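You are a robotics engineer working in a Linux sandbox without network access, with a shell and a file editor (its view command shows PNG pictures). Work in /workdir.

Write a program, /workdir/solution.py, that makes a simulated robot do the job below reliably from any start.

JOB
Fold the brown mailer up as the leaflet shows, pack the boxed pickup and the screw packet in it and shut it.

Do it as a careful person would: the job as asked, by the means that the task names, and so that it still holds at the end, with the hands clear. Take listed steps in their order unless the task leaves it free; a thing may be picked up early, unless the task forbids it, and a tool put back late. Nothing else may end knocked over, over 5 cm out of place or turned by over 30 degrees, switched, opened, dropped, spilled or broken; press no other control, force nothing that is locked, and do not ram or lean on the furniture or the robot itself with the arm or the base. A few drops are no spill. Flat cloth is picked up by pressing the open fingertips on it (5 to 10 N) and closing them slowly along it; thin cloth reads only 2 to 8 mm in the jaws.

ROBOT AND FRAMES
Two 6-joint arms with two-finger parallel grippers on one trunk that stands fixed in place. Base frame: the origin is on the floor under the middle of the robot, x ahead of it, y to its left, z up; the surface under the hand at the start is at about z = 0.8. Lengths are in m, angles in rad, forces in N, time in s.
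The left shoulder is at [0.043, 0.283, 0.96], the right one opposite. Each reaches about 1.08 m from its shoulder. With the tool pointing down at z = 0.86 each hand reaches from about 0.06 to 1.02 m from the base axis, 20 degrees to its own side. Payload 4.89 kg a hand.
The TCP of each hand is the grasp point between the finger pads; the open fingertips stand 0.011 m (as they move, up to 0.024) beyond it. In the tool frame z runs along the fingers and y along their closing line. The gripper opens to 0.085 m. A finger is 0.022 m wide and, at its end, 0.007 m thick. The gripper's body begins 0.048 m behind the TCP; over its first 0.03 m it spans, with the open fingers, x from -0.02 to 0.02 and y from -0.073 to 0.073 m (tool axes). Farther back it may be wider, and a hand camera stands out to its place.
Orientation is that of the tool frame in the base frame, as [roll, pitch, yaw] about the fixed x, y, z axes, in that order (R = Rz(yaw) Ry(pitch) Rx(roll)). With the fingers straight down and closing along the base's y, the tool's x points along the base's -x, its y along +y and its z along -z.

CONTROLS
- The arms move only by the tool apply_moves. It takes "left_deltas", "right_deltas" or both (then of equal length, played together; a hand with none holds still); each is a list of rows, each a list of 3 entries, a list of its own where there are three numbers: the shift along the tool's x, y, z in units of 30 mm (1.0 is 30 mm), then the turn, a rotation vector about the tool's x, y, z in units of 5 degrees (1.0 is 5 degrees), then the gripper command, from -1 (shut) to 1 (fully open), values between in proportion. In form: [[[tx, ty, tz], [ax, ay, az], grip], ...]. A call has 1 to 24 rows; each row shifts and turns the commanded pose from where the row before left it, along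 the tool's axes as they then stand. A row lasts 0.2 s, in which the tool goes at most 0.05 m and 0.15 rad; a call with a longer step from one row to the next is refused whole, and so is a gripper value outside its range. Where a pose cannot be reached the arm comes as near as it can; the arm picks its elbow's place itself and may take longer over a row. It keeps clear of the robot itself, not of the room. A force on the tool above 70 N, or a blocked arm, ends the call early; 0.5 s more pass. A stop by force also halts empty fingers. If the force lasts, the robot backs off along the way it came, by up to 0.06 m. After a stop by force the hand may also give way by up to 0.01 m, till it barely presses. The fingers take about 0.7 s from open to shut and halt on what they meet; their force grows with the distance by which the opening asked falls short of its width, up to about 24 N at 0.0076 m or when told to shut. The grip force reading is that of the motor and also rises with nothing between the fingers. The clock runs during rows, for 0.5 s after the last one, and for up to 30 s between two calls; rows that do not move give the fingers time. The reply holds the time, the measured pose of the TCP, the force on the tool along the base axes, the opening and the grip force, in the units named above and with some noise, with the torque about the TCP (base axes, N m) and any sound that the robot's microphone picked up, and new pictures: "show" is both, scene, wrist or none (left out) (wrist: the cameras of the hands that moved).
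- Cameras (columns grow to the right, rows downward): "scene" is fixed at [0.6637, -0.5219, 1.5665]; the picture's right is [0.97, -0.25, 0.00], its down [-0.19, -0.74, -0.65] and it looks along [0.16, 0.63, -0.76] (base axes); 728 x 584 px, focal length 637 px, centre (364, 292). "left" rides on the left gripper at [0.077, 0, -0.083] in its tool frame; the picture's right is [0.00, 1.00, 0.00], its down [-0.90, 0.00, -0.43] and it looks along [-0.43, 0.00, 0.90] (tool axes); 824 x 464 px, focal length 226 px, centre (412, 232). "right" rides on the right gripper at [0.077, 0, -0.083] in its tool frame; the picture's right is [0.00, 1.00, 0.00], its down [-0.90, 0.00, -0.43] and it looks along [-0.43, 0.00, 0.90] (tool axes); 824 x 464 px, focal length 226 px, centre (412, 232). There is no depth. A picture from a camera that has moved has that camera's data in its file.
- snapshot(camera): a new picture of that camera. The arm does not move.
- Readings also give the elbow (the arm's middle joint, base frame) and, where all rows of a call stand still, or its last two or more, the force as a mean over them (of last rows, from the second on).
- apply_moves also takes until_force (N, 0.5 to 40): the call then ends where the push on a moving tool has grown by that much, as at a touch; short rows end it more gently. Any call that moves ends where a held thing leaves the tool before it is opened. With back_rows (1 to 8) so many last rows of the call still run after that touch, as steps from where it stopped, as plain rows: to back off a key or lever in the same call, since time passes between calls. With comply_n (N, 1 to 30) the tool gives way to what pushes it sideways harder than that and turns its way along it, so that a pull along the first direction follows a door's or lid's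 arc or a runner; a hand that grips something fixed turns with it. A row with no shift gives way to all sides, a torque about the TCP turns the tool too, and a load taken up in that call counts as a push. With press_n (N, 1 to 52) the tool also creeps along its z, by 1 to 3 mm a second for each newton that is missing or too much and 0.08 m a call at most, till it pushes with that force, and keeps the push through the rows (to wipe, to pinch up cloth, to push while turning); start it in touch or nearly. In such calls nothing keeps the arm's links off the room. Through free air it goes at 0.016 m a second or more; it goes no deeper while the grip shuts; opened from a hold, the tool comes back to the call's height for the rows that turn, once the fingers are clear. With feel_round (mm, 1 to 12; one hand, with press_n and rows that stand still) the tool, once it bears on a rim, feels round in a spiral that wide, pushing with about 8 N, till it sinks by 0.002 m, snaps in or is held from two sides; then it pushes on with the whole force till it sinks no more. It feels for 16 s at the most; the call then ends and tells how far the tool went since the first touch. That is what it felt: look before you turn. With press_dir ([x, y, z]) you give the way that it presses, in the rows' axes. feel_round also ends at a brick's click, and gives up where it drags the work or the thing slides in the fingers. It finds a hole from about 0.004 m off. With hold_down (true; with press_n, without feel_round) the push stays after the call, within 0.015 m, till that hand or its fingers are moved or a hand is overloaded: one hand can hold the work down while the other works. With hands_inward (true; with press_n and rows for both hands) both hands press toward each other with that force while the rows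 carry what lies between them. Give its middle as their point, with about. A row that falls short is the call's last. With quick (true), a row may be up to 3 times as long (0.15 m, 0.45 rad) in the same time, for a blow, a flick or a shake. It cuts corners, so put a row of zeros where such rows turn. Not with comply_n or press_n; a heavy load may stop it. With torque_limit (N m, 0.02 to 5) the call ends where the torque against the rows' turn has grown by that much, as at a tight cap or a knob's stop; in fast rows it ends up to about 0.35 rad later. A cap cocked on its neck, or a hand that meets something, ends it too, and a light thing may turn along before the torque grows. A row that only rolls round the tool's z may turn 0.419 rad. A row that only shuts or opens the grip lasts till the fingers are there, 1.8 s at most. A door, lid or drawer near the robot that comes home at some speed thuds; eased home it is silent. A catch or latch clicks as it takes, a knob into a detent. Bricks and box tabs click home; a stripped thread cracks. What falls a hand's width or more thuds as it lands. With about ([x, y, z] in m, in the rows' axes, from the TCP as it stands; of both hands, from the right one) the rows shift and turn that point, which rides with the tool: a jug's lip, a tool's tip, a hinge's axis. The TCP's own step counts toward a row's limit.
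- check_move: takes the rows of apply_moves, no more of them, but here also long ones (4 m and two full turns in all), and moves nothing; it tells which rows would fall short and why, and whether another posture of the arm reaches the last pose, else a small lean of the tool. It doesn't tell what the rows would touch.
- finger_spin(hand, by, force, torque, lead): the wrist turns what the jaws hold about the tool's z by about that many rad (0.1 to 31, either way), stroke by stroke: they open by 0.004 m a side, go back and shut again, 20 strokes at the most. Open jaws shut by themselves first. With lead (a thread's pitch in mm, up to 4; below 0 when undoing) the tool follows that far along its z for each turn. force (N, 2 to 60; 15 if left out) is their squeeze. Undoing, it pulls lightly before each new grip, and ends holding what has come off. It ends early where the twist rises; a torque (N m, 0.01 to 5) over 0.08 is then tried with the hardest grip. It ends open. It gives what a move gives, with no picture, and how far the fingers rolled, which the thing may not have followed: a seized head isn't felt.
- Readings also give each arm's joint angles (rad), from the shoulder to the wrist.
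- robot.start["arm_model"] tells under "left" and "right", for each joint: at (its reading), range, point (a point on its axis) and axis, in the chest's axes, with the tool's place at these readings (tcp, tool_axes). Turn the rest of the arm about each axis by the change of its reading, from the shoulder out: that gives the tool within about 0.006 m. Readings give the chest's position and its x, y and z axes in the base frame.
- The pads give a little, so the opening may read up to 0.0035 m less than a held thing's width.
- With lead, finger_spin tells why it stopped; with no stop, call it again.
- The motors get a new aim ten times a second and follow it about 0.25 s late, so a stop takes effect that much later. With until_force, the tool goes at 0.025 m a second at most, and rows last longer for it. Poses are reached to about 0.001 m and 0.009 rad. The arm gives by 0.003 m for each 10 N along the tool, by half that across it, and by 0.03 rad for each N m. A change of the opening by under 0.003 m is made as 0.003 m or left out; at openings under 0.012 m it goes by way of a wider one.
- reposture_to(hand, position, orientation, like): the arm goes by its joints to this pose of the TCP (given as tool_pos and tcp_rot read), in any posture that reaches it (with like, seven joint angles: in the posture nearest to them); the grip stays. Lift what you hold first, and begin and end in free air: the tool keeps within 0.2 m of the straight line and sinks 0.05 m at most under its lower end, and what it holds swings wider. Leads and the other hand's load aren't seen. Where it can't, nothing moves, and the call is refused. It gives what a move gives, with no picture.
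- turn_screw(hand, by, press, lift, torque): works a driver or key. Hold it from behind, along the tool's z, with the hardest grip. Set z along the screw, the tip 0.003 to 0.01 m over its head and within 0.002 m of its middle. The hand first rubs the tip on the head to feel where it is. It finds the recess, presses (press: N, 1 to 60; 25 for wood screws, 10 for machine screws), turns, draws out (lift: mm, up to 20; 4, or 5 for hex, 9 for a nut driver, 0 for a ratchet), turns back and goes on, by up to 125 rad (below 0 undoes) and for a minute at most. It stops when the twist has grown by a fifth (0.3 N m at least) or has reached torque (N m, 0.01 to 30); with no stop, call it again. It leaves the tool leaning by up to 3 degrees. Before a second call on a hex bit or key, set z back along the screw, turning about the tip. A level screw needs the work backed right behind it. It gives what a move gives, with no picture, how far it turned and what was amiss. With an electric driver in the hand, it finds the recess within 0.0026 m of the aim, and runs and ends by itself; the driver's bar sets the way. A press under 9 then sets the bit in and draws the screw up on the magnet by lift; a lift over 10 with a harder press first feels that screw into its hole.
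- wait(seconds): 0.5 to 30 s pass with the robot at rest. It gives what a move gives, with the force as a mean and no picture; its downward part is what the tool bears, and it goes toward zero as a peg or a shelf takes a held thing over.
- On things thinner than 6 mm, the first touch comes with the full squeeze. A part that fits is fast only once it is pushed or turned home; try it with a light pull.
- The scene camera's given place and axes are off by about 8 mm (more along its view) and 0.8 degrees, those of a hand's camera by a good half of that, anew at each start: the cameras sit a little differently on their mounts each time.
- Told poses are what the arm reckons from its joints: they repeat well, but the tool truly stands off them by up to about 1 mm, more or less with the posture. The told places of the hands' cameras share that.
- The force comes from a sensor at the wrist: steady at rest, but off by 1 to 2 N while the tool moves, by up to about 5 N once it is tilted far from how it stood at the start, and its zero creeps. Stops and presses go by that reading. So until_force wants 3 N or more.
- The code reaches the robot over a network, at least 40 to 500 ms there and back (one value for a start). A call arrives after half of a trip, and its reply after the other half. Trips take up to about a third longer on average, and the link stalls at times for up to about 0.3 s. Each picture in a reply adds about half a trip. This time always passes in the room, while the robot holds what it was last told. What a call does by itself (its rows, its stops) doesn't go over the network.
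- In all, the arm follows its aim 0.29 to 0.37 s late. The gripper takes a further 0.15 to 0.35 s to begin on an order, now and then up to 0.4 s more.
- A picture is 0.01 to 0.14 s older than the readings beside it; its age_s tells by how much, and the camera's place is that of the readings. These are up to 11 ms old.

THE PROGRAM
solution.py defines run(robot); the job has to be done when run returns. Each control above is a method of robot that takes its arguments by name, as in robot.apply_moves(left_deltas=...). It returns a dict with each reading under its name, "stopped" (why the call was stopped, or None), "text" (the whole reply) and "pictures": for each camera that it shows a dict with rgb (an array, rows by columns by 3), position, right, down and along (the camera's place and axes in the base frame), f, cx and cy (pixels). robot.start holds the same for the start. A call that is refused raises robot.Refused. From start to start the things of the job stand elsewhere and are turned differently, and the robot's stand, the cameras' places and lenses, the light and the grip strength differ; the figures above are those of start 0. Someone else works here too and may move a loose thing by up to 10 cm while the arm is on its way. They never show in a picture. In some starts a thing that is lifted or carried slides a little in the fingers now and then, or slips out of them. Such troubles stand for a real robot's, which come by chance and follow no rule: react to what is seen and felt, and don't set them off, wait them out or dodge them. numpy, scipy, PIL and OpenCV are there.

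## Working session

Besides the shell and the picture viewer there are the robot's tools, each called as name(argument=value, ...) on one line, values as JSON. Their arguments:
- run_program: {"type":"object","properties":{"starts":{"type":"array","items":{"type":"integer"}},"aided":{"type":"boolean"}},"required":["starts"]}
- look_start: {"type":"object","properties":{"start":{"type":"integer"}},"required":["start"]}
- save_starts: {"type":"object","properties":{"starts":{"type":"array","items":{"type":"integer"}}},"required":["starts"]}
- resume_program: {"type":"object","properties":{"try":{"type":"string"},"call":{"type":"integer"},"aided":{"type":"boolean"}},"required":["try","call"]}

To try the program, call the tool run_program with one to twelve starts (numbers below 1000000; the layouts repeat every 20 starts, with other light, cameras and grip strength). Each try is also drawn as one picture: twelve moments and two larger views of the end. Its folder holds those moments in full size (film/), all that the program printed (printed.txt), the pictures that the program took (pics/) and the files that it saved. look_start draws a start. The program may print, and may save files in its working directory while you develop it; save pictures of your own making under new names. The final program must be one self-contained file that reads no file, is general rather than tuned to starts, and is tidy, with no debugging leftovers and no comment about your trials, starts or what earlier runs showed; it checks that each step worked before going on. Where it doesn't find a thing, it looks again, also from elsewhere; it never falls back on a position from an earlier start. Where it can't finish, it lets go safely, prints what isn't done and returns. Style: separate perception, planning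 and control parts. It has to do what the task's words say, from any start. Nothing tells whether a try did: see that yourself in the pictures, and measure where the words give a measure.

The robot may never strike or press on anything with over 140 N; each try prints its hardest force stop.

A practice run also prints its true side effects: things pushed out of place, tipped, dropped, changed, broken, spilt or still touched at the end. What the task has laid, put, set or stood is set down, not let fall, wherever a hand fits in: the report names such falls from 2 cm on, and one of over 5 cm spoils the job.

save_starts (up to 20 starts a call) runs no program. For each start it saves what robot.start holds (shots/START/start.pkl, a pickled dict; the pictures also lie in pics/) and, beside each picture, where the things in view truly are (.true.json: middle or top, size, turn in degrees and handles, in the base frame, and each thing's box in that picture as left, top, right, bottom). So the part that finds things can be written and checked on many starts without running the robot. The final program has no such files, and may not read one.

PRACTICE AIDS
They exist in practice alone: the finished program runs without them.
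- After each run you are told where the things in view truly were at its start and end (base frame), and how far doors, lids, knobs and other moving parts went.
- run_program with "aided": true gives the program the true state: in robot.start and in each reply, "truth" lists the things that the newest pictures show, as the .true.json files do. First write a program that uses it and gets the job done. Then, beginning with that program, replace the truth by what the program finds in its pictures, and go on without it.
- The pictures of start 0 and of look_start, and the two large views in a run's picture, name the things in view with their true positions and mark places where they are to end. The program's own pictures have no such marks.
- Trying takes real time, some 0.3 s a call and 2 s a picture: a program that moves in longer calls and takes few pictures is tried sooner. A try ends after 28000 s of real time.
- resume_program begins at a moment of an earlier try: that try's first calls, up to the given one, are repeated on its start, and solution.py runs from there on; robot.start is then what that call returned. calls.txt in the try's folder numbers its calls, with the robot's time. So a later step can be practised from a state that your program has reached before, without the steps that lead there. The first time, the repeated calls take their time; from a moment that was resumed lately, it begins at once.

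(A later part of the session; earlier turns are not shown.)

View /workdir/view/p.jpg

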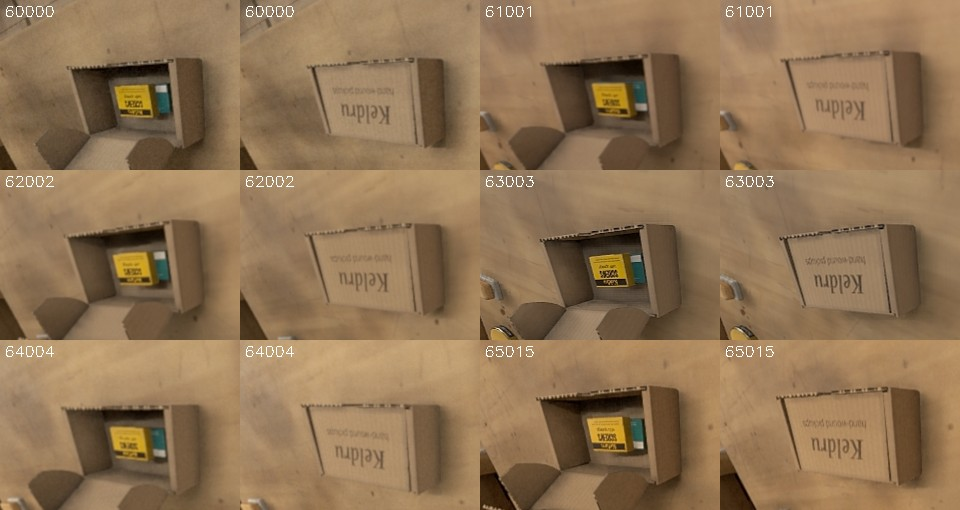

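run_program(starts=[70006,71007,72008,73010,74011,75016])

```text
start 70006: the program ran to its end; ended at 1167 s after 470 calls; force stops 0; side effects: none; picture: runs/072_start70006/film.png
truly, at the start (base frame, m): brown mailer middle [0.671, -0.095, 0.801], turned -103.0 degrees; boxed pickup middle [0.765, 0.175, 0.809], turned 22.0 degrees; brown mailer inside top [0.674, -0.096, 0.803], turned -103.0 degrees; screw packet middle [0.759, -0.332, 0.808], turned -82.0 degrees; brown mailer right inner wall middle [0.63, -0.273, 0.801], turned to -0.0 degrees (shut 90.0, open 0.0); brown mailer left inner wall middle [0.712, 0.083, 0.801], turned to -0.0 degrees (shut 90.0, open 0.0); brown mailer left front ear middle [0.622, 0.024, 0.801], turned to -0.0 degrees (shut 90.0, open 0.0); brown mailer right wall top middle [0.637, -0.242, 0.801], turned to -0.0 degrees (shut 90.0, open 0.0); brown mailer left wall top middle [0.704, 0.052, 0.801], turned to -0.0 degrees (shut 90.0, open 0.0); felt polishing block middle [0.573, -0.546, 0.818], turned -98.0 degrees; brown mailer right front ear middle [0.574, -0.18, 0.801], turned to -0.0 degrees (shut 90.0, open 0.0); brown mailer right outer wall middle [0.644, -0.21, 0.801], turned to -0.0 degrees (shut 90.0, open 0.0); brown mailer left outer wall middle [0.697, 0.02, 0.801], turned to -0.0 degrees (shut 90.0, open 0.0); brown mailer right back ear middle [0.72, -0.214, 0.801], turned to 0.0 degrees (shut 90.0, open 0.0); brown mailer left back ear middle [0.767, -0.009, 0.801], turned to 0.0 degrees (shut 90.0, open 0.0); brown mailer front wall middle [0.597, -0.078, 0.801], turned to -0.0 degrees (shut 90.0, open 0.0)
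truly, at the end (base frame, m): brown mailer left wall top middle [0.508, 0.078, 0.861], turned to 88.8 degrees (shut 90.0, open 0.0); brown mailer right wall top middle [0.502, -0.092, 0.861], turned to 89.8 degrees (shut 90.0, open 0.0); brown mailer left outer wall middle [0.508, 0.081, 0.831], turned to 89.5 degrees (shut 90.0, open 0.0); brown mailer left lid wing middle [0.509, 0.07, 0.837], turned to 90.2 degrees (shut 90.0, open 0.0); brown mailer left inner wall middle [0.508, 0.074, 0.832], turned to 90.5 degrees (shut 90.0, open 0.0); brown mailer right outer wall middle [0.502, -0.096, 0.831], turned to 89.5 degrees (shut 90.0, open 0.0); brown mailer right lid wing middle [0.504, -0.084, 0.837], turned to 89.7 degrees (shut 90.0, open 0.0); brown mailer right inner wall middle [0.502, -0.089, 0.832], turned to 89.5 degrees (shut 90.0, open 0.0); brown mailer lid middle [0.505, -0.007, 0.858], turned to 91.4 degrees (shut 90.0, open 0.0); brown mailer back wall middle [0.551, -0.009, 0.831], turned to 91.3 degrees (shut 90.0, open 0.0); brown mailer tuck flap middle [0.461, -0.006, 0.83], turned to 88.2 degrees (shut 90.0, open 0.0); brown mailer front wall middle [0.458, -0.005, 0.831], turned to 89.1 degrees (shut 90.0, open 0.0); strings drawer middle [0.544, 0.298, 0.671], slid to 0.0 (shut 0.0, open 0.336); cloths drawer middle [0.46, -0.276, 0.671], slid to 0.0 (shut 0.0, open 0.336); felt polishing block middle [0.573, -0.546, 0.818], turned -98.0 degrees; bench tuner switch middle [0.947, 0.122, 0.845], turned to -0.0 degrees (shut 0.0, open 50.0)
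truly, parts that move: brown mailer right inner wall turns from 90 (shut) to 0 (open) degrees: -0 at the start, -0 to 101.6 on the way, 89.5 at the end; brown mailer left inner wall turns from 90 (shut) to 0 (open) degrees: -0 at the start, -0 to 107.8 on the way, 90.5 at the end; brown mailer left front ear turns from 90 (shut) to 0 (open) degrees: -0 at the start, -29.7 to 167.3 on the way, 89.4 at the end; brown mailer right wall top turns from 90 (shut) to 0 (open) degrees: -0 at the start, -0 to 98.8 on the way, 89.8 at the end; brown mailer left wall top turns from 90 (shut) to 0 (open) degrees: -0 at the start, -0.4 to 98.7 on the way, 88.8 at the end; brown mailer right front ear turns from 90 (shut) to 0 (open) degrees: -0 at the start, -29.7 to 161.4 on the way, 89.4 at the end; brown mailer right outer wall turns from 90 (shut) to 0 (open) degrees: -0 at the start, -0 to 90.4 on the way, 89.5 at the end; brown mailer left outer wall turns from 90 (shut) to 0 (open) degrees: -0 at the start, -0 to 90.4 on the way, 89.5 at the end
The mailer is folded, packed and shut.

start 71007: the program ran to its end; ended at 1426 s after 547 calls; force stops 0; side effects: none; picture: runs/072_start71007/film.png
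truly, at the start (base frame, m): brown mailer middle [0.593, 0.077, 0.801], turned 65.0 degrees; boxed pickup middle [0.795, 0.16, 0.809], turned -70.0 degrees; brown mailer inside top [0.59, 0.079, 0.803], turned 65.0 degrees; screw packet middle [0.792, -0.219, 0.808], turned -60.0 degrees; brown mailer left inner wall middle [0.515, -0.088, 0.801], turned to -0.0 degrees (shut 90.0, open 0.0); brown mailer left wall top middle [0.529, -0.059, 0.801], turned to -0.0 degrees (shut 90.0, open 0.0); brown mailer left outer wall middle [0.543, -0.03, 0.801], turned to -0.0 degrees (shut 90.0, open 0.0); brown mailer left front ear middle [0.616, -0.05, 0.801], turned to -0.0 degrees (shut 90.0, open 0.0); brown mailer right inner wall middle [0.671, 0.243, 0.801], turned to -0.0 degrees (shut 90.0, open 0.0); brown mailer right back ear middle [0.57, 0.204, 0.801], turned to 0.0 degrees (shut 90.0, open 0.0); brown mailer right wall top middle [0.657, 0.214, 0.801], turned to -0.0 degrees (shut 90.0, open 0.0); brown mailer right outer wall middle [0.643, 0.184, 0.801], turned to -0.0 degrees (shut 90.0, open 0.0); brown mailer right lid wing middle [0.499, 0.23, 0.801], turned to 0.0 degrees (shut 90.0, open 0.0); brown mailer left back ear middle [0.481, 0.014, 0.801], turned to 0.0 degrees (shut 90.0, open 0.0); brown mailer right front ear middle [0.705, 0.14, 0.801], turned to -0.0 degrees (shut 90.0, open 0.0); brown mailer back wall middle [0.524, 0.109, 0.801], turned to -0.0 degrees (shut 90.0, open 0.0)
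truly, at the end (base frame, m): brown mailer right wall top middle [0.512, -0.088, 0.861], turned to 89.3 degrees (shut 90.0, open 0.0); brown mailer left wall top middle [0.508, 0.082, 0.861], turned to 90.3 degrees (shut 90.0, open 0.0); brown mailer right outer wall middle [0.512, -0.092, 0.831], turned to 89.5 degrees (shut 90.0, open 0.0); brown mailer right lid wing middle [0.513, -0.08, 0.837], turned to 89.7 degrees (shut 90.0, open 0.0); brown mailer right inner wall middle [0.512, -0.085, 0.832], turned to 90.0 degrees (shut 90.0, open 0.0); brown mailer left outer wall middle [0.507, 0.085, 0.831], turned to 89.5 degrees (shut 90.0, open 0.0); brown mailer left lid wing middle [0.509, 0.074, 0.837], turned to 90.5 degrees (shut 90.0, open 0.0); brown mailer left inner wall middle [0.508, 0.078, 0.832], turned to 89.0 degrees (shut 90.0, open 0.0); brown mailer lid middle [0.51, -0.003, 0.859], turned to 91.2 degrees (shut 90.0, open 0.0); brown mailer back wall middle [0.555, -0.002, 0.831], turned to 91.3 degrees (shut 90.0, open 0.0); brown mailer tuck flap middle [0.466, -0.004, 0.831], turned to 88.4 degrees (shut 90.0, open 0.0); brown mailer front wall middle [0.463, -0.004, 0.831], turned to 89.1 degrees (shut 90.0, open 0.0); felt polishing block middle [0.625, -0.467, 0.818], turned -90.0 degrees; cloths drawer middle [0.471, -0.218, 0.671], slid to 0.0 (shut 0.0, open 0.336); bench tuner switch middle [0.893, 0.249, 0.845], turned to -0.0 degrees (shut 0.0, open 50.0); open wax tin middle [0.785, -0.466, 0.81], turned -90.0 degrees
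truly, parts that move: brown mailer left inner wall turns from 90 (shut) to 0 (open) degrees: -0 at the start, -0 to 107.8 on the way, 89 at the end; brown mailer left wall top turns from 90 (shut) to 0 (open) degrees: -0 at the start, -0.4 to 98.8 on the way, 90.3 at the end; brown mailer left outer wall turns from 90 (shut) to 0 (open) degrees: -0 at the start, -0 to 90.4 on the way, 89.5 at the end; brown mailer left front ear turns from 90 (shut) to 0 (open) degrees: -0 at the start, -35.7 to 165.5 on the way, 89.4 at the end; brown mailer right inner wall turns from 90 (shut) to 0 (open) degrees: -0 at the start, -0 to 109.2 on the way, 90 at the end; brown mailer right back ear turns from 90 (shut) to 0 (open) degrees: 0 at the start, -20.9 to 160.4 on the way, 89.4 at the end; brown mailer right wall top turns from 90 (shut) to 0 (open) degrees: -0 at the start, -0 to 98.3 on the way, 89.3 at the end; brown mailer right outer wall turns from 90 (shut) to 0 (open) degrees: -0 at the start, -0 to 90.4 on the way, 89.5 at the end
While trying to pack the boxed pickup: stopped in row 15 (left hand): the held thing left the tool; the commanded pose is now the measured one
The mailer is folded, packed and shut.

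start 72008: the program ran to its end; ended at 1190 s after 429 calls; force stops 4, the hardest at 121 N; side effects: none; picture: runs/072_start72008/film.png
truly, at the start (base frame, m): brown mailer middle [0.621, -0.18, 0.801], turned -65.0 degrees; boxed pickup middle [0.813, 0.12, 0.809], turned -96.0 degrees; brown mailer inside top [0.625, -0.178, 0.803], turned -65.0 degrees; screw packet middle [0.787, -0.29, 0.808], turned -101.0 degrees; brown mailer left inner wall middle [0.543, -0.015, 0.801], turned to -0.0 degrees (shut 90.0, open 0.0); brown mailer right front ear middle [0.599, -0.307, 0.801], turned to -0.0 degrees (shut 90.0, open 0.0); brown mailer left wall top middle [0.557, -0.044, 0.801], turned to -0.0 degrees (shut 90.0, open 0.0); brown mailer left back ear middle [0.644, -0.053, 0.801], turned to 0.0 degrees (shut 90.0, open 0.0); brown mailer front wall middle [0.553, -0.212, 0.801], turned to -0.0 degrees (shut 90.0, open 0.0); brown mailer left outer wall middle [0.571, -0.073, 0.801], turned to -0.0 degrees (shut 90.0, open 0.0); brown mailer left lid wing middle [0.715, -0.027, 0.801], turned to 0.0 degrees (shut 90.0, open 0.0); brown mailer right outer wall middle [0.671, -0.287, 0.801], turned to -0.0 degrees (shut 90.0, open 0.0); brown mailer right wall top middle [0.685, -0.317, 0.801], turned to -0.0 degrees (shut 90.0, open 0.0); brown mailer right inner wall middle [0.699, -0.346, 0.801], turned to -0.0 degrees (shut 90.0, open 0.0); brown mailer left front ear middle [0.509, -0.117, 0.801], turned to -0.0 degrees (shut 90.0, open 0.0); felt polishing block middle [0.578, -0.541, 0.818], turned -96.0 degrees
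truly, at the end (base frame, m): brown mailer middle [0.512, -0.001, 0.801], turned -91.0 degrees; boxed pickup middle [0.882, 0.157, 0.809], turned -93.0 degrees; brown mailer inside top [0.516, -0.001, 0.803], turned -91.0 degrees; screw packet middle [0.787, -0.29, 0.808], turned -101.0 degrees; brown mailer left lid wing middle [0.585, 0.096, 0.898], turned to 0.0 degrees (shut 90.0, open 0.0); brown mailer right lid wing middle [0.58, -0.1, 0.898], turned to 0.3 degrees (shut 90.0, open 0.0); brown mailer left wall top middle [0.513, 0.084, 0.86], turned to 90.7 degrees (shut 90.0, open 0.0); brown mailer right wall top middle [0.51, -0.086, 0.861], turned to 89.9 degrees (shut 90.0, open 0.0); brown mailer left back ear middle [0.54, 0.084, 0.83], turned to 89.4 degrees (shut 90.0, open 0.0); brown mailer left outer wall middle [0.513, 0.088, 0.831], turned to 89.5 degrees (shut 90.0, open 0.0); brown mailer tuck flap middle [0.621, -0.003, 0.958], turned to -1.5 degrees (shut 90.0, open 0.0); brown mailer right back ear middle [0.537, -0.086, 0.83], turned to 89.4 degrees (shut 90.0, open 0.0); brown mailer left inner wall middle [0.513, 0.081, 0.832], turned to 88.6 degrees (shut 90.0, open 0.0); brown mailer right outer wall middle [0.51, -0.089, 0.831], turned to 89.5 degrees (shut 90.0, open 0.0); brown mailer right inner wall middle [0.51, -0.082, 0.832], turned to 89.4 degrees (shut 90.0, open 0.0); brown mailer left front ear middle [0.487, 0.085, 0.83], turned to 89.4 degrees (shut 90.0, open 0.0)
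truly, parts that move: brown mailer left inner wall turns from 90 (shut) to 0 (open) degrees: -0 at the start, -0 to 100.6 on the way, 88.6 at the end; brown mailer right front ear turns from 90 (shut) to 0 (open) degrees: -0 at the start, -27.9 to 162 on the way, 89.4 at the end; brown mailer left wall top turns from 90 (shut) to 0 (open) degrees: -0 at the start, -0.4 to 98.9 on the way, 90.7 at the end; brown mailer left back ear turns from 90 (shut) to 0 (open) degrees: 0 at the start, -23.5 to 166.9 on the way, 89.4 at the end; brown mailer front wall turns from 90 (shut) to 0 (open) degrees: -0 at the start, -0 to 146.9 on the way, 89.6 at the end; brown mailer left outer wall turns from 90 (shut) to 0 (open) degrees: -0 at the start, -0.7 to 90.4 on the way, 89.5 at the end; brown mailer left lid wing turns from 90 (shut) to 0 (open) degrees: 0 at the start, 0 to 0.1 on the way, 0 at the end; brown mailer right outer wall turns from 90 (shut) to 0 (open) degrees: -0 at the start, -0 to 90.4 on the way, 89.5 at the end
While trying to pack the boxed pickup: stopped in row 3 (left hand): the force on the tool passed its limit at 104 N (the readings are from after the stop); the commanded pose is now the measured one
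While trying to pack the boxed pickup: stopped in row 3 (left hand): the force on the tool passed its limit at 121 N (the readings are from after the stop); the commanded pose is now the measured one
While trying to pack the boxed pickup: stopped in row 3 (left hand): the force on the tool passed its limit at 112 N (the readings are from after the stop); the commanded pose is now the measured one
While trying to pack the boxed pickup: stopped in row 3 (left hand): the force on the tool passed its limit at 119 N (the readings are from after the stop); the commanded pose is now the measured one
Stopped: 4 attempts to pack the boxed pickup failed. Not done: pack the boxed pickup, pack the screw packet, fold the lid's right wing, fold the tuck flap, fold the lid's left wing, shut the lid.

start 73010: the program ran to its end; ended at 1226 s after 530 calls; force stops 0; side effects: none; picture: runs/072_start73010/film.png
truly, at the start (base frame, m): brown mailer middle [0.696, 0.009, 0.801], turned 137.0 degrees; boxed pickup middle [0.87, 0.163, 0.809], turned -62.0 degrees; brown mailer inside top [0.693, 0.006, 0.803], turned 137.0 degrees; screw packet middle [0.917, -0.174, 0.808], turned -69.0 degrees; brown mailer right inner wall middle [0.562, 0.134, 0.801], turned to -0.0 degrees (shut 90.0, open 0.0); brown mailer right front ear middle [0.67, 0.135, 0.801], turned to -0.0 degrees (shut 90.0, open 0.0); brown mailer right wall top middle [0.585, 0.112, 0.801], turned to -0.0 degrees (shut 90.0, open 0.0); brown mailer tuck flap middle [0.545, -0.152, 0.801], turned to -0.0 degrees (shut 90.0, open 0.0); brown mailer right outer wall middle [0.609, 0.09, 0.801], turned to -0.0 degrees (shut 90.0, open 0.0); brown mailer lid middle [0.593, -0.101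, 0.801], turned to -0.0 degrees (shut 90.0, open 0.0); brown mailer left lid wing middle [0.665, -0.168, 0.801], turned to 0.0 degrees (shut 90.0, open 0.0); brown mailer right lid wing middle [0.521, -0.033, 0.801], turned to 0.0 degrees (shut 90.0, open 0.0); brown mailer back wall middle [0.644, -0.046, 0.801], turned to -0.0 degrees (shut 90.0, open 0.0); brown mailer right back ear middle [0.568, 0.027, 0.801], turned to 0.0 degrees (shut 90.0, open 0.0); strings drawer middle [0.545, 0.347, 0.671], slid to 0.0 (shut 0.0, open 0.336); brown mailer left back ear middle [0.721, -0.117, 0.801], turned to 0.0 degrees (shut 90.0, open 0.0)
truly, at the end (base frame, m): brown mailer left wall top middle [0.517, 0.077, 0.861], turned to 89.6 degrees (shut 90.0, open 0.0); brown mailer right wall top middle [0.506, -0.093, 0.861], turned to 88.4 degrees (shut 90.0, open 0.0); brown mailer left outer wall middle [0.517, 0.08, 0.831], turned to 89.5 degrees (shut 90.0, open 0.0); brown mailer left lid wing middle [0.518, 0.068, 0.837], turned to 90.4 degrees (shut 90.0, open 0.0); brown mailer left inner wall middle [0.516, 0.073, 0.832], turned to 89.7 degrees (shut 90.0, open 0.0); brown mailer right outer wall middle [0.505, -0.097, 0.831], turned to 89.5 degrees (shut 90.0, open 0.0); brown mailer right lid wing middle [0.508, -0.086, 0.837], turned to 89.0 degrees (shut 90.0, open 0.0); brown mailer right inner wall middle [0.506, -0.089, 0.832], turned to 90.9 degrees (shut 90.0, open 0.0); brown mailer lid middle [0.511, -0.008, 0.858], turned to 91.4 degrees (shut 90.0, open 0.0); brown mailer back wall middle [0.557, -0.011, 0.831], turned to 91.3 degrees (shut 90.0, open 0.0); brown mailer tuck flap middle [0.467, -0.005, 0.83], turned to 88.2 degrees (shut 90.0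, open 0.0); brown mailer front wall middle [0.464, -0.005, 0.831], turned to 89.1 degrees (shut 90.0, open 0.0); cloths drawer middle [0.593, -0.231, 0.671], slid to 0.0 (shut 0.0, open 0.336); strings drawer middle [0.545, 0.347, 0.671], slid to 0.0 (shut 0.0, open 0.336); felt polishing block middle [0.765, -0.467, 0.818], turned -85.0 degrees
truly, parts that move: brown mailer right inner wall turns from 90 (shut) to 0 (open) degrees: -0 at the start, -0 to 110.7 on the way, 90.9 at the end; brown mailer right front ear turns from 90 (shut) to 0 (open) degrees: -0 at the start, -26.6 to 160.5 on the way, 89.4 at the end; brown mailer right wall top turns from 90 (shut) to 0 (open) degrees: -0 at the start, -0 to 98.2 on the way, 88.4 at the end; brown mailer tuck flap turns from 90 (shut) to 0 (open) degrees: -0 at the start, -4 to 136.8 on the way, 88.2 at the end; brown mailer right outer wall turns from 90 (shut) to 0 (open) degrees: -0 at the start, -0 to 90.4 on the way, 89.5 at the end; brown mailer lid turns from 90 (shut) to 0 (open) degrees: -0 at the start, -61.3 to 91.5 on the way, 91.4 at the end; brown mailer left lid wing turns from 90 (shut) to 0 (open) degrees: 0 at the start, -1 to 164.3 on the way, 90.4 at the end; brown mailer right lid wing turns from 90 (shut) to 0 (open) degrees: 0 at the start, 0 to 162.8 on the way, 89 at the end
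The mailer is folded, packed and shut.

start 74011: the program ran to its end; ended at 1201 s after 520 calls; force stops 0; side effects: none; picture: runs/072_start74011/film.png
truly, at the start (base frame, m): brown mailer middle [0.721, -0.038, 0.801], turned 153.0 degrees; boxed pickup middle [0.839, 0.12, 0.809], turned -176.0 degrees; brown mailer inside top [0.719, -0.042, 0.803], turned 153.0 degrees; screw packet middle [0.773, -0.323, 0.808], turned -74.0 degrees; brown mailer tuck flap middle [0.619, -0.234, 0.801], turned to -0.0 degrees (shut 90.0, open 0.0); brown mailer lid middle [0.651, -0.172, 0.801], turned to -0.0 degrees (shut 90.0, open 0.0); brown mailer right lid wing middle [0.565, -0.126, 0.801], turned to 0.0 degrees (shut 90.0, open 0.0); felt polishing block middle [0.579, -0.543, 0.818], turned -99.0 degrees; brown mailer left lid wing middle [0.739, -0.217, 0.801], turned to 0.0 degrees (shut 90.0, open 0.0); brown mailer right inner wall middle [0.559, 0.046, 0.801], turned to -0.0 degrees (shut 90.0, open 0.0); brown mailer right wall top middle [0.587, 0.032, 0.801], turned to -0.0 degrees (shut 90.0, open 0.0); brown mailer right front ear middle [0.662, 0.076, 0.801], turned to -0.0 degrees (shut 90.0, open 0.0); brown mailer back wall middle [0.686, -0.106, 0.801], turned to -0.0 degrees (shut 90.0, open 0.0); brown mailer right outer wall middle [0.616, 0.016, 0.801], turned to -0.0 degrees (shut 90.0, open 0.0); brown mailer right back ear middle [0.593, -0.056, 0.801], turned to 0.0 degrees (shut 90.0, open 0.0); brown mailer left back ear middle [0.78, -0.153, 0.801], turned to 0.0 degrees (shut 90.0, open 0.0)
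truly, at the end (base frame, m): brown mailer left wall top middle [0.51, 0.08, 0.861], turned to 89.3 degrees (shut 90.0, open 0.0); brown mailer right wall top middle [0.501, -0.09, 0.861], turned to 89.1 degrees (shut 90.0, open 0.0); brown mailer left outer wall middle [0.51, 0.083, 0.831], turned to 89.5 degrees (shut 90.0, open 0.0); brown mailer left lid wing middle [0.511, 0.072, 0.837], turned to 90.3 degrees (shut 90.0, open 0.0); brown mailer left inner wall middle [0.51, 0.076, 0.832], turned to 90.0 degrees (shut 90.0, open 0.0); brown mailer right outer wall middle [0.501, -0.093, 0.831], turned to 89.5 degrees (shut 90.0, open 0.0); brown mailer right lid wing middle [0.504, -0.082, 0.837], turned to 89.2 degrees (shut 90.0, open 0.0); brown mailer right inner wall middle [0.502, -0.086, 0.832], turned to 90.2 degrees (shut 90.0, open 0.0); brown mailer lid middle [0.506, -0.005, 0.858], turned to 91.4 degrees (shut 90.0, open 0.0); brown mailer back wall middle [0.551, -0.007, 0.831], turned to 91.3 degrees (shut 90.0, open 0.0); brown mailer tuck flap middle [0.462, -0.003, 0.83], turned to 88.2 degrees (shut 90.0, open 0.0); brown mailer front wall middle [0.459, -0.003, 0.831], turned to 89.1 degrees (shut 90.0, open 0.0); felt polishing block middle [0.579, -0.543, 0.818], turned -99.0 degrees; mailer leaflet middle [0.974, -0.269, 0.943], turned -103.0 degrees; bench tuner switch middle [0.958, 0.121, 0.845], turned to -0.0 degrees (shut 0.0, open 50.0); open wax tin middle [0.737, -0.568, 0.81], turned -99.0 degrees
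truly, parts that move: brown mailer tuck flap turns from 90 (shut) to 0 (open) degrees: -0 at the start, -4 to 130.2 on the way, 88.2 at the end; brown mailer lid turns from 90 (shut) to 0 (open) degrees: -0 at the start, -61.4 to 91.5 on the way, 91.4 at the end; brown mailer right lid wing turns from 90 (shut) to 0 (open) degrees: 0 at the start, 0 to 164.3 on the way, 89.2 at the end; brown mailer left lid wing turns from 90 (shut) to 0 (open) degrees: 0 at the start, -1 to 164.6 on the way, 90.3 at the end; brown mailer right inner wall turns from 90 (shut) to 0 (open) degrees: -0 at the start, -0 to 109.2 on the way, 90.2 at the end; brown mailer right wall top turns from 90 (shut) to 0 (open) degrees: -0 at the start, -0 to 97.8 on the way, 89.1 at the end; brown mailer right front ear turns from 90 (shut) to 0 (open) degrees: -0 at the start, -27.8 to 162 on the way, 89.4 at the end; brown mailer back wall turns from 90 (shut) to 0 (open) degrees: -0 at the start, -0 to 145.2 on the way, 91.3 at the end
The mailer is folded, packed and shut.

start 75016: the program ran to its end; ended at 1275 s after 521 calls; force stops 0; side effects: none; picture: runs/072_start75016/film.png
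truly, at the start (base frame, m): brown mailer middle [0.639, -0.18, 0.801], turned 58.0 degrees; boxed pickup middle [0.795, 0.111, 0.809], turned -97.0 degrees; brown mailer inside top [0.636, -0.178, 0.803], turned 58.0 degrees; screw packet middle [0.807, -0.28, 0.808], turned -63.0 degrees; brown mailer left inner wall middle [0.542, -0.335, 0.801], turned to -0.0 degrees (shut 90.0, open 0.0); brown mailer left wall top middle [0.559, -0.308, 0.801], turned to -0.0 degrees (shut 90.0, open 0.0); felt polishing block middle [0.621, -0.559, 0.818], turned -92.0 degrees; brown mailer left outer wall middle [0.576, -0.28, 0.801], turned to -0.0 degrees (shut 90.0, open 0.0); brown mailer left front ear middle [0.646, -0.308, 0.801], turned to -0.0 degrees (shut 90.0, open 0.0); brown mailer right lid wing middle [0.564, -0.017, 0.801], turned to 0.0 degrees (shut 90.0, open 0.0); brown mailer right inner wall middle [0.736, -0.025, 0.801], turned to -0.0 degrees (shut 90.0, open 0.0); brown mailer left back ear middle [0.52, -0.229, 0.801], turned to 0.0 degrees (shut 90.0, open 0.0); brown mailer right back ear middle [0.632, -0.051, 0.801], turned to 0.0 degrees (shut 90.0, open 0.0); bench tuner switch middle [0.912, 0.148, 0.845], turned to -0.0 degrees (shut 0.0, open 50.0); brown mailer right wall top middle [0.719, -0.052, 0.801], turned to -0.0 degrees (shut 90.0, open 0.0); brown mailer right outer wall middle [0.702, -0.08, 0.801], turned to -0.0 degrees (shut 90.0, open 0.0)
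truly, at the end (base frame, m): brown mailer left wall top middle [0.518, 0.077, 0.86], turned to 91.0 degrees (shut 90.0, open 0.0); brown mailer right wall top middle [0.512, -0.093, 0.861], turned to 88.2 degrees (shut 90.0, open 0.0); brown mailer left outer wall middle [0.518, 0.08, 0.831], turned to 89.5 degrees (shut 90.0, open 0.0); brown mailer left lid wing middle [0.519, 0.068, 0.837], turned to 91.1 degrees (shut 90.0, open 0.0); brown mailer right outer wall middle [0.512, -0.097, 0.831], turned to 89.5 degrees (shut 90.0, open 0.0); brown mailer left inner wall middle [0.517, 0.073, 0.832], turned to 88.3 degrees (shut 90.0, open 0.0); brown mailer right lid wing middle [0.514, -0.085, 0.837], turned to 89.7 degrees (shut 90.0, open 0.0); brown mailer right inner wall middle [0.512, -0.089, 0.832], turned to 91.1 degrees (shut 90.0, open 0.0); brown mailer lid middle [0.515, -0.008, 0.858], turned to 91.5 degrees (shut 90.0, open 0.0); brown mailer back wall middle [0.561, -0.01, 0.831], turned to 91.2 degrees (shut 90.0, open 0.0); brown mailer tuck flap middle [0.471, -0.007, 0.83], turned to 88.1 degrees (shut 90.0, open 0.0); brown mailer front wall middle [0.468, -0.007, 0.831], turned to 89.2 degrees (shut 90.0, open 0.0); cloths drawer middle [0.476, -0.305, 0.671], slid to 0.0 (shut 0.0, open 0.336); mailer leaflet middle [0.935, -0.238, 0.943], turned -91.0 degrees; bench tuner switch middle [0.912, 0.148, 0.845], turned to -0.0 degrees (shut 0.0, open 50.0); felt polishing block middle [0.621, -0.559, 0.818], turned -92.0 degrees
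truly, parts that move: brown mailer left inner wall turns from 90 (shut) to 0 (open) degrees: -0 at the start, -0 to 107.3 on the way, 88.3 at the end; brown mailer left wall top turns from 90 (shut) to 0 (open) degrees: -0 at the start, -0.3 to 99 on the way, 91 at the end; brown mailer left outer wall turns from 90 (shut) to 0 (open) degrees: -0 at the start, -0.3 to 90.4 on the way, 89.5 at the end; brown mailer left front ear turns from 90 (shut) to 0 (open) degrees: -0 at the start, -35.4 to 165.1 on the way, 89.4 at the end; brown mailer right lid wing turns from 90 (shut) to 0 (open) degrees: 0 at the start, 0 to 164.4 on the way, 89.7 at the end; brown mailer right inner wall turns from 90 (shut) to 0 (open) degrees: -0 at the start, -0 to 108.4 on the way, 91.1 at the end; brown mailer left back ear turns from 90 (shut) to 0 (open) degrees: 0 at the start, -22.5 to 165.5 on the way, 89.4 at the end; brown mailer right back ear turns from 90 (shut) to 0 (open) degrees: 0 at the start, -22.5 to 162.5 on the way, 89.4 at the end
The mailer is folded, packed and shut.
```

View /workdir/runs/072_start72008/film.png

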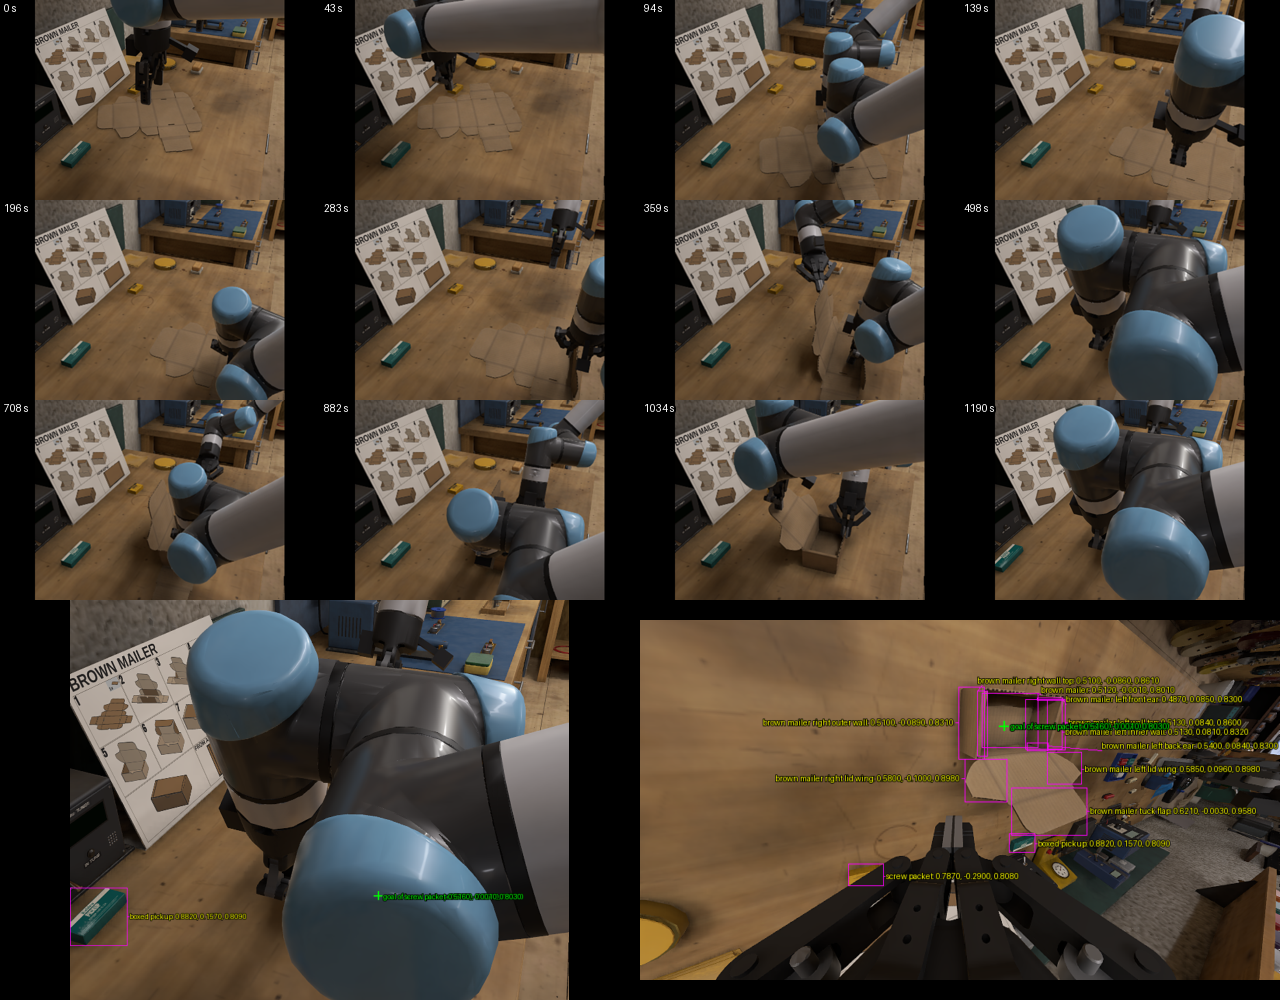

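```bash
cd /workdir; ls src dev; wc -l src/*; ls runs/072_start72008 runs/072_start72008/pics | tail -40; tail -50 runs/072_start72008/calls.txt | cut -c1-200
```

```text
dev:
aid.py
cmp.py
crop.py
ends.py
kin.py
lay.py
lg.py
mk.py
mkr.py
mkx.py
pt.py
reach.py
replica.py
sim.py
strokes.py
t_drift.py
t_far.py
t_flip.py
t_flip2.py
t_item.py
t_mem.py
t_shut.py
t_stage.py
vis.py
x_lock.py
x_shut.py
x_trace.py

src:
10_geometry.py
20_mailer.py
30_perception.py
35_planning.py
40_arms.py
50_job.py
   83 src/10_geometry.py
   56 src/20_mailer.py
  391 src/30_perception.py
  305 src/35_planning.py
  134 src/40_arms.py
  500 src/50_job.py
 1469 total
440_right.json
440_right.png
441_left.json
441_left.png
443_left.json
443_left.png
446_left.json
446_left.png
451_right.json
451_right.png
452_left.json
452_left.png
454_right.json
454_right.png
455_left.json
455_left.png
457_left.json
457_left.png
460_left.json
460_left.png
466_right.json
466_right.png
467_left.json
467_left.png
469_right.json
469_right.png
470_left.json
470_left.png
472_left.json
472_left.png
475_left.json
475_left.png
480_right.json
480_right.png
481_left.json
481_left.png
483_right.json
483_right.png
484_left.json
484_left.png
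380 1088.7 s apply_moves
381 1090.9 s apply_moves
382 1095.6 s apply_moves
383 1096.0 s snapshot
384 1096.8 s snapshot
385 1099.3 s apply_moves
386 1099.8 s snapshot
387 1100.6 s snapshot
388 1107.8 s apply_moves
389 1108.3 s snapshot
390 1109.1 s check_move
391 1113.4 s apply_moves
392 1114.0 s snapshot
393 1116.6 s apply_moves
394 1118.5 s apply_moves
395 1120.8 s apply_moves
396 1125.2 s apply_moves
397 1125.7 s snapshot
398 1126.3 s snapshot
399 1129.1 s apply_moves
400 1129.6 s snapshot
401 1130.3 s snapshot
402 1137.7 s apply_moves
403 1138.2 s snapshot
404 1139.0 s check_move
405 1143.2 s apply_moves
406 1143.7 s snapshot
407 1146.3 s apply_moves
408 1148.0 s apply_moves
409 1150.4 s apply_moves
410 1154.8 s apply_moves
411 1155.3 s snapshot
412 1156.1 s snapshot
413 1158.6 s apply_moves
414 1159.1 s snapshot
415 1159.9 s snapshot
416 1167.2 s apply_moves
417 1167.7 s snapshot
418 1168.5 s check_move
419 1172.7 s apply_moves
420 1173.2 s snapshot
421 1176.1 s apply_moves
422 1177.9 s apply_moves
423 1180.0 s apply_moves
424 1184.6 s apply_moves
425 1185.1 s snapshot
426 1185.8 s snapshot
427 1188.3 s apply_moves
428 1188.8 s snapshot
429 1189.5 s snapshot
```

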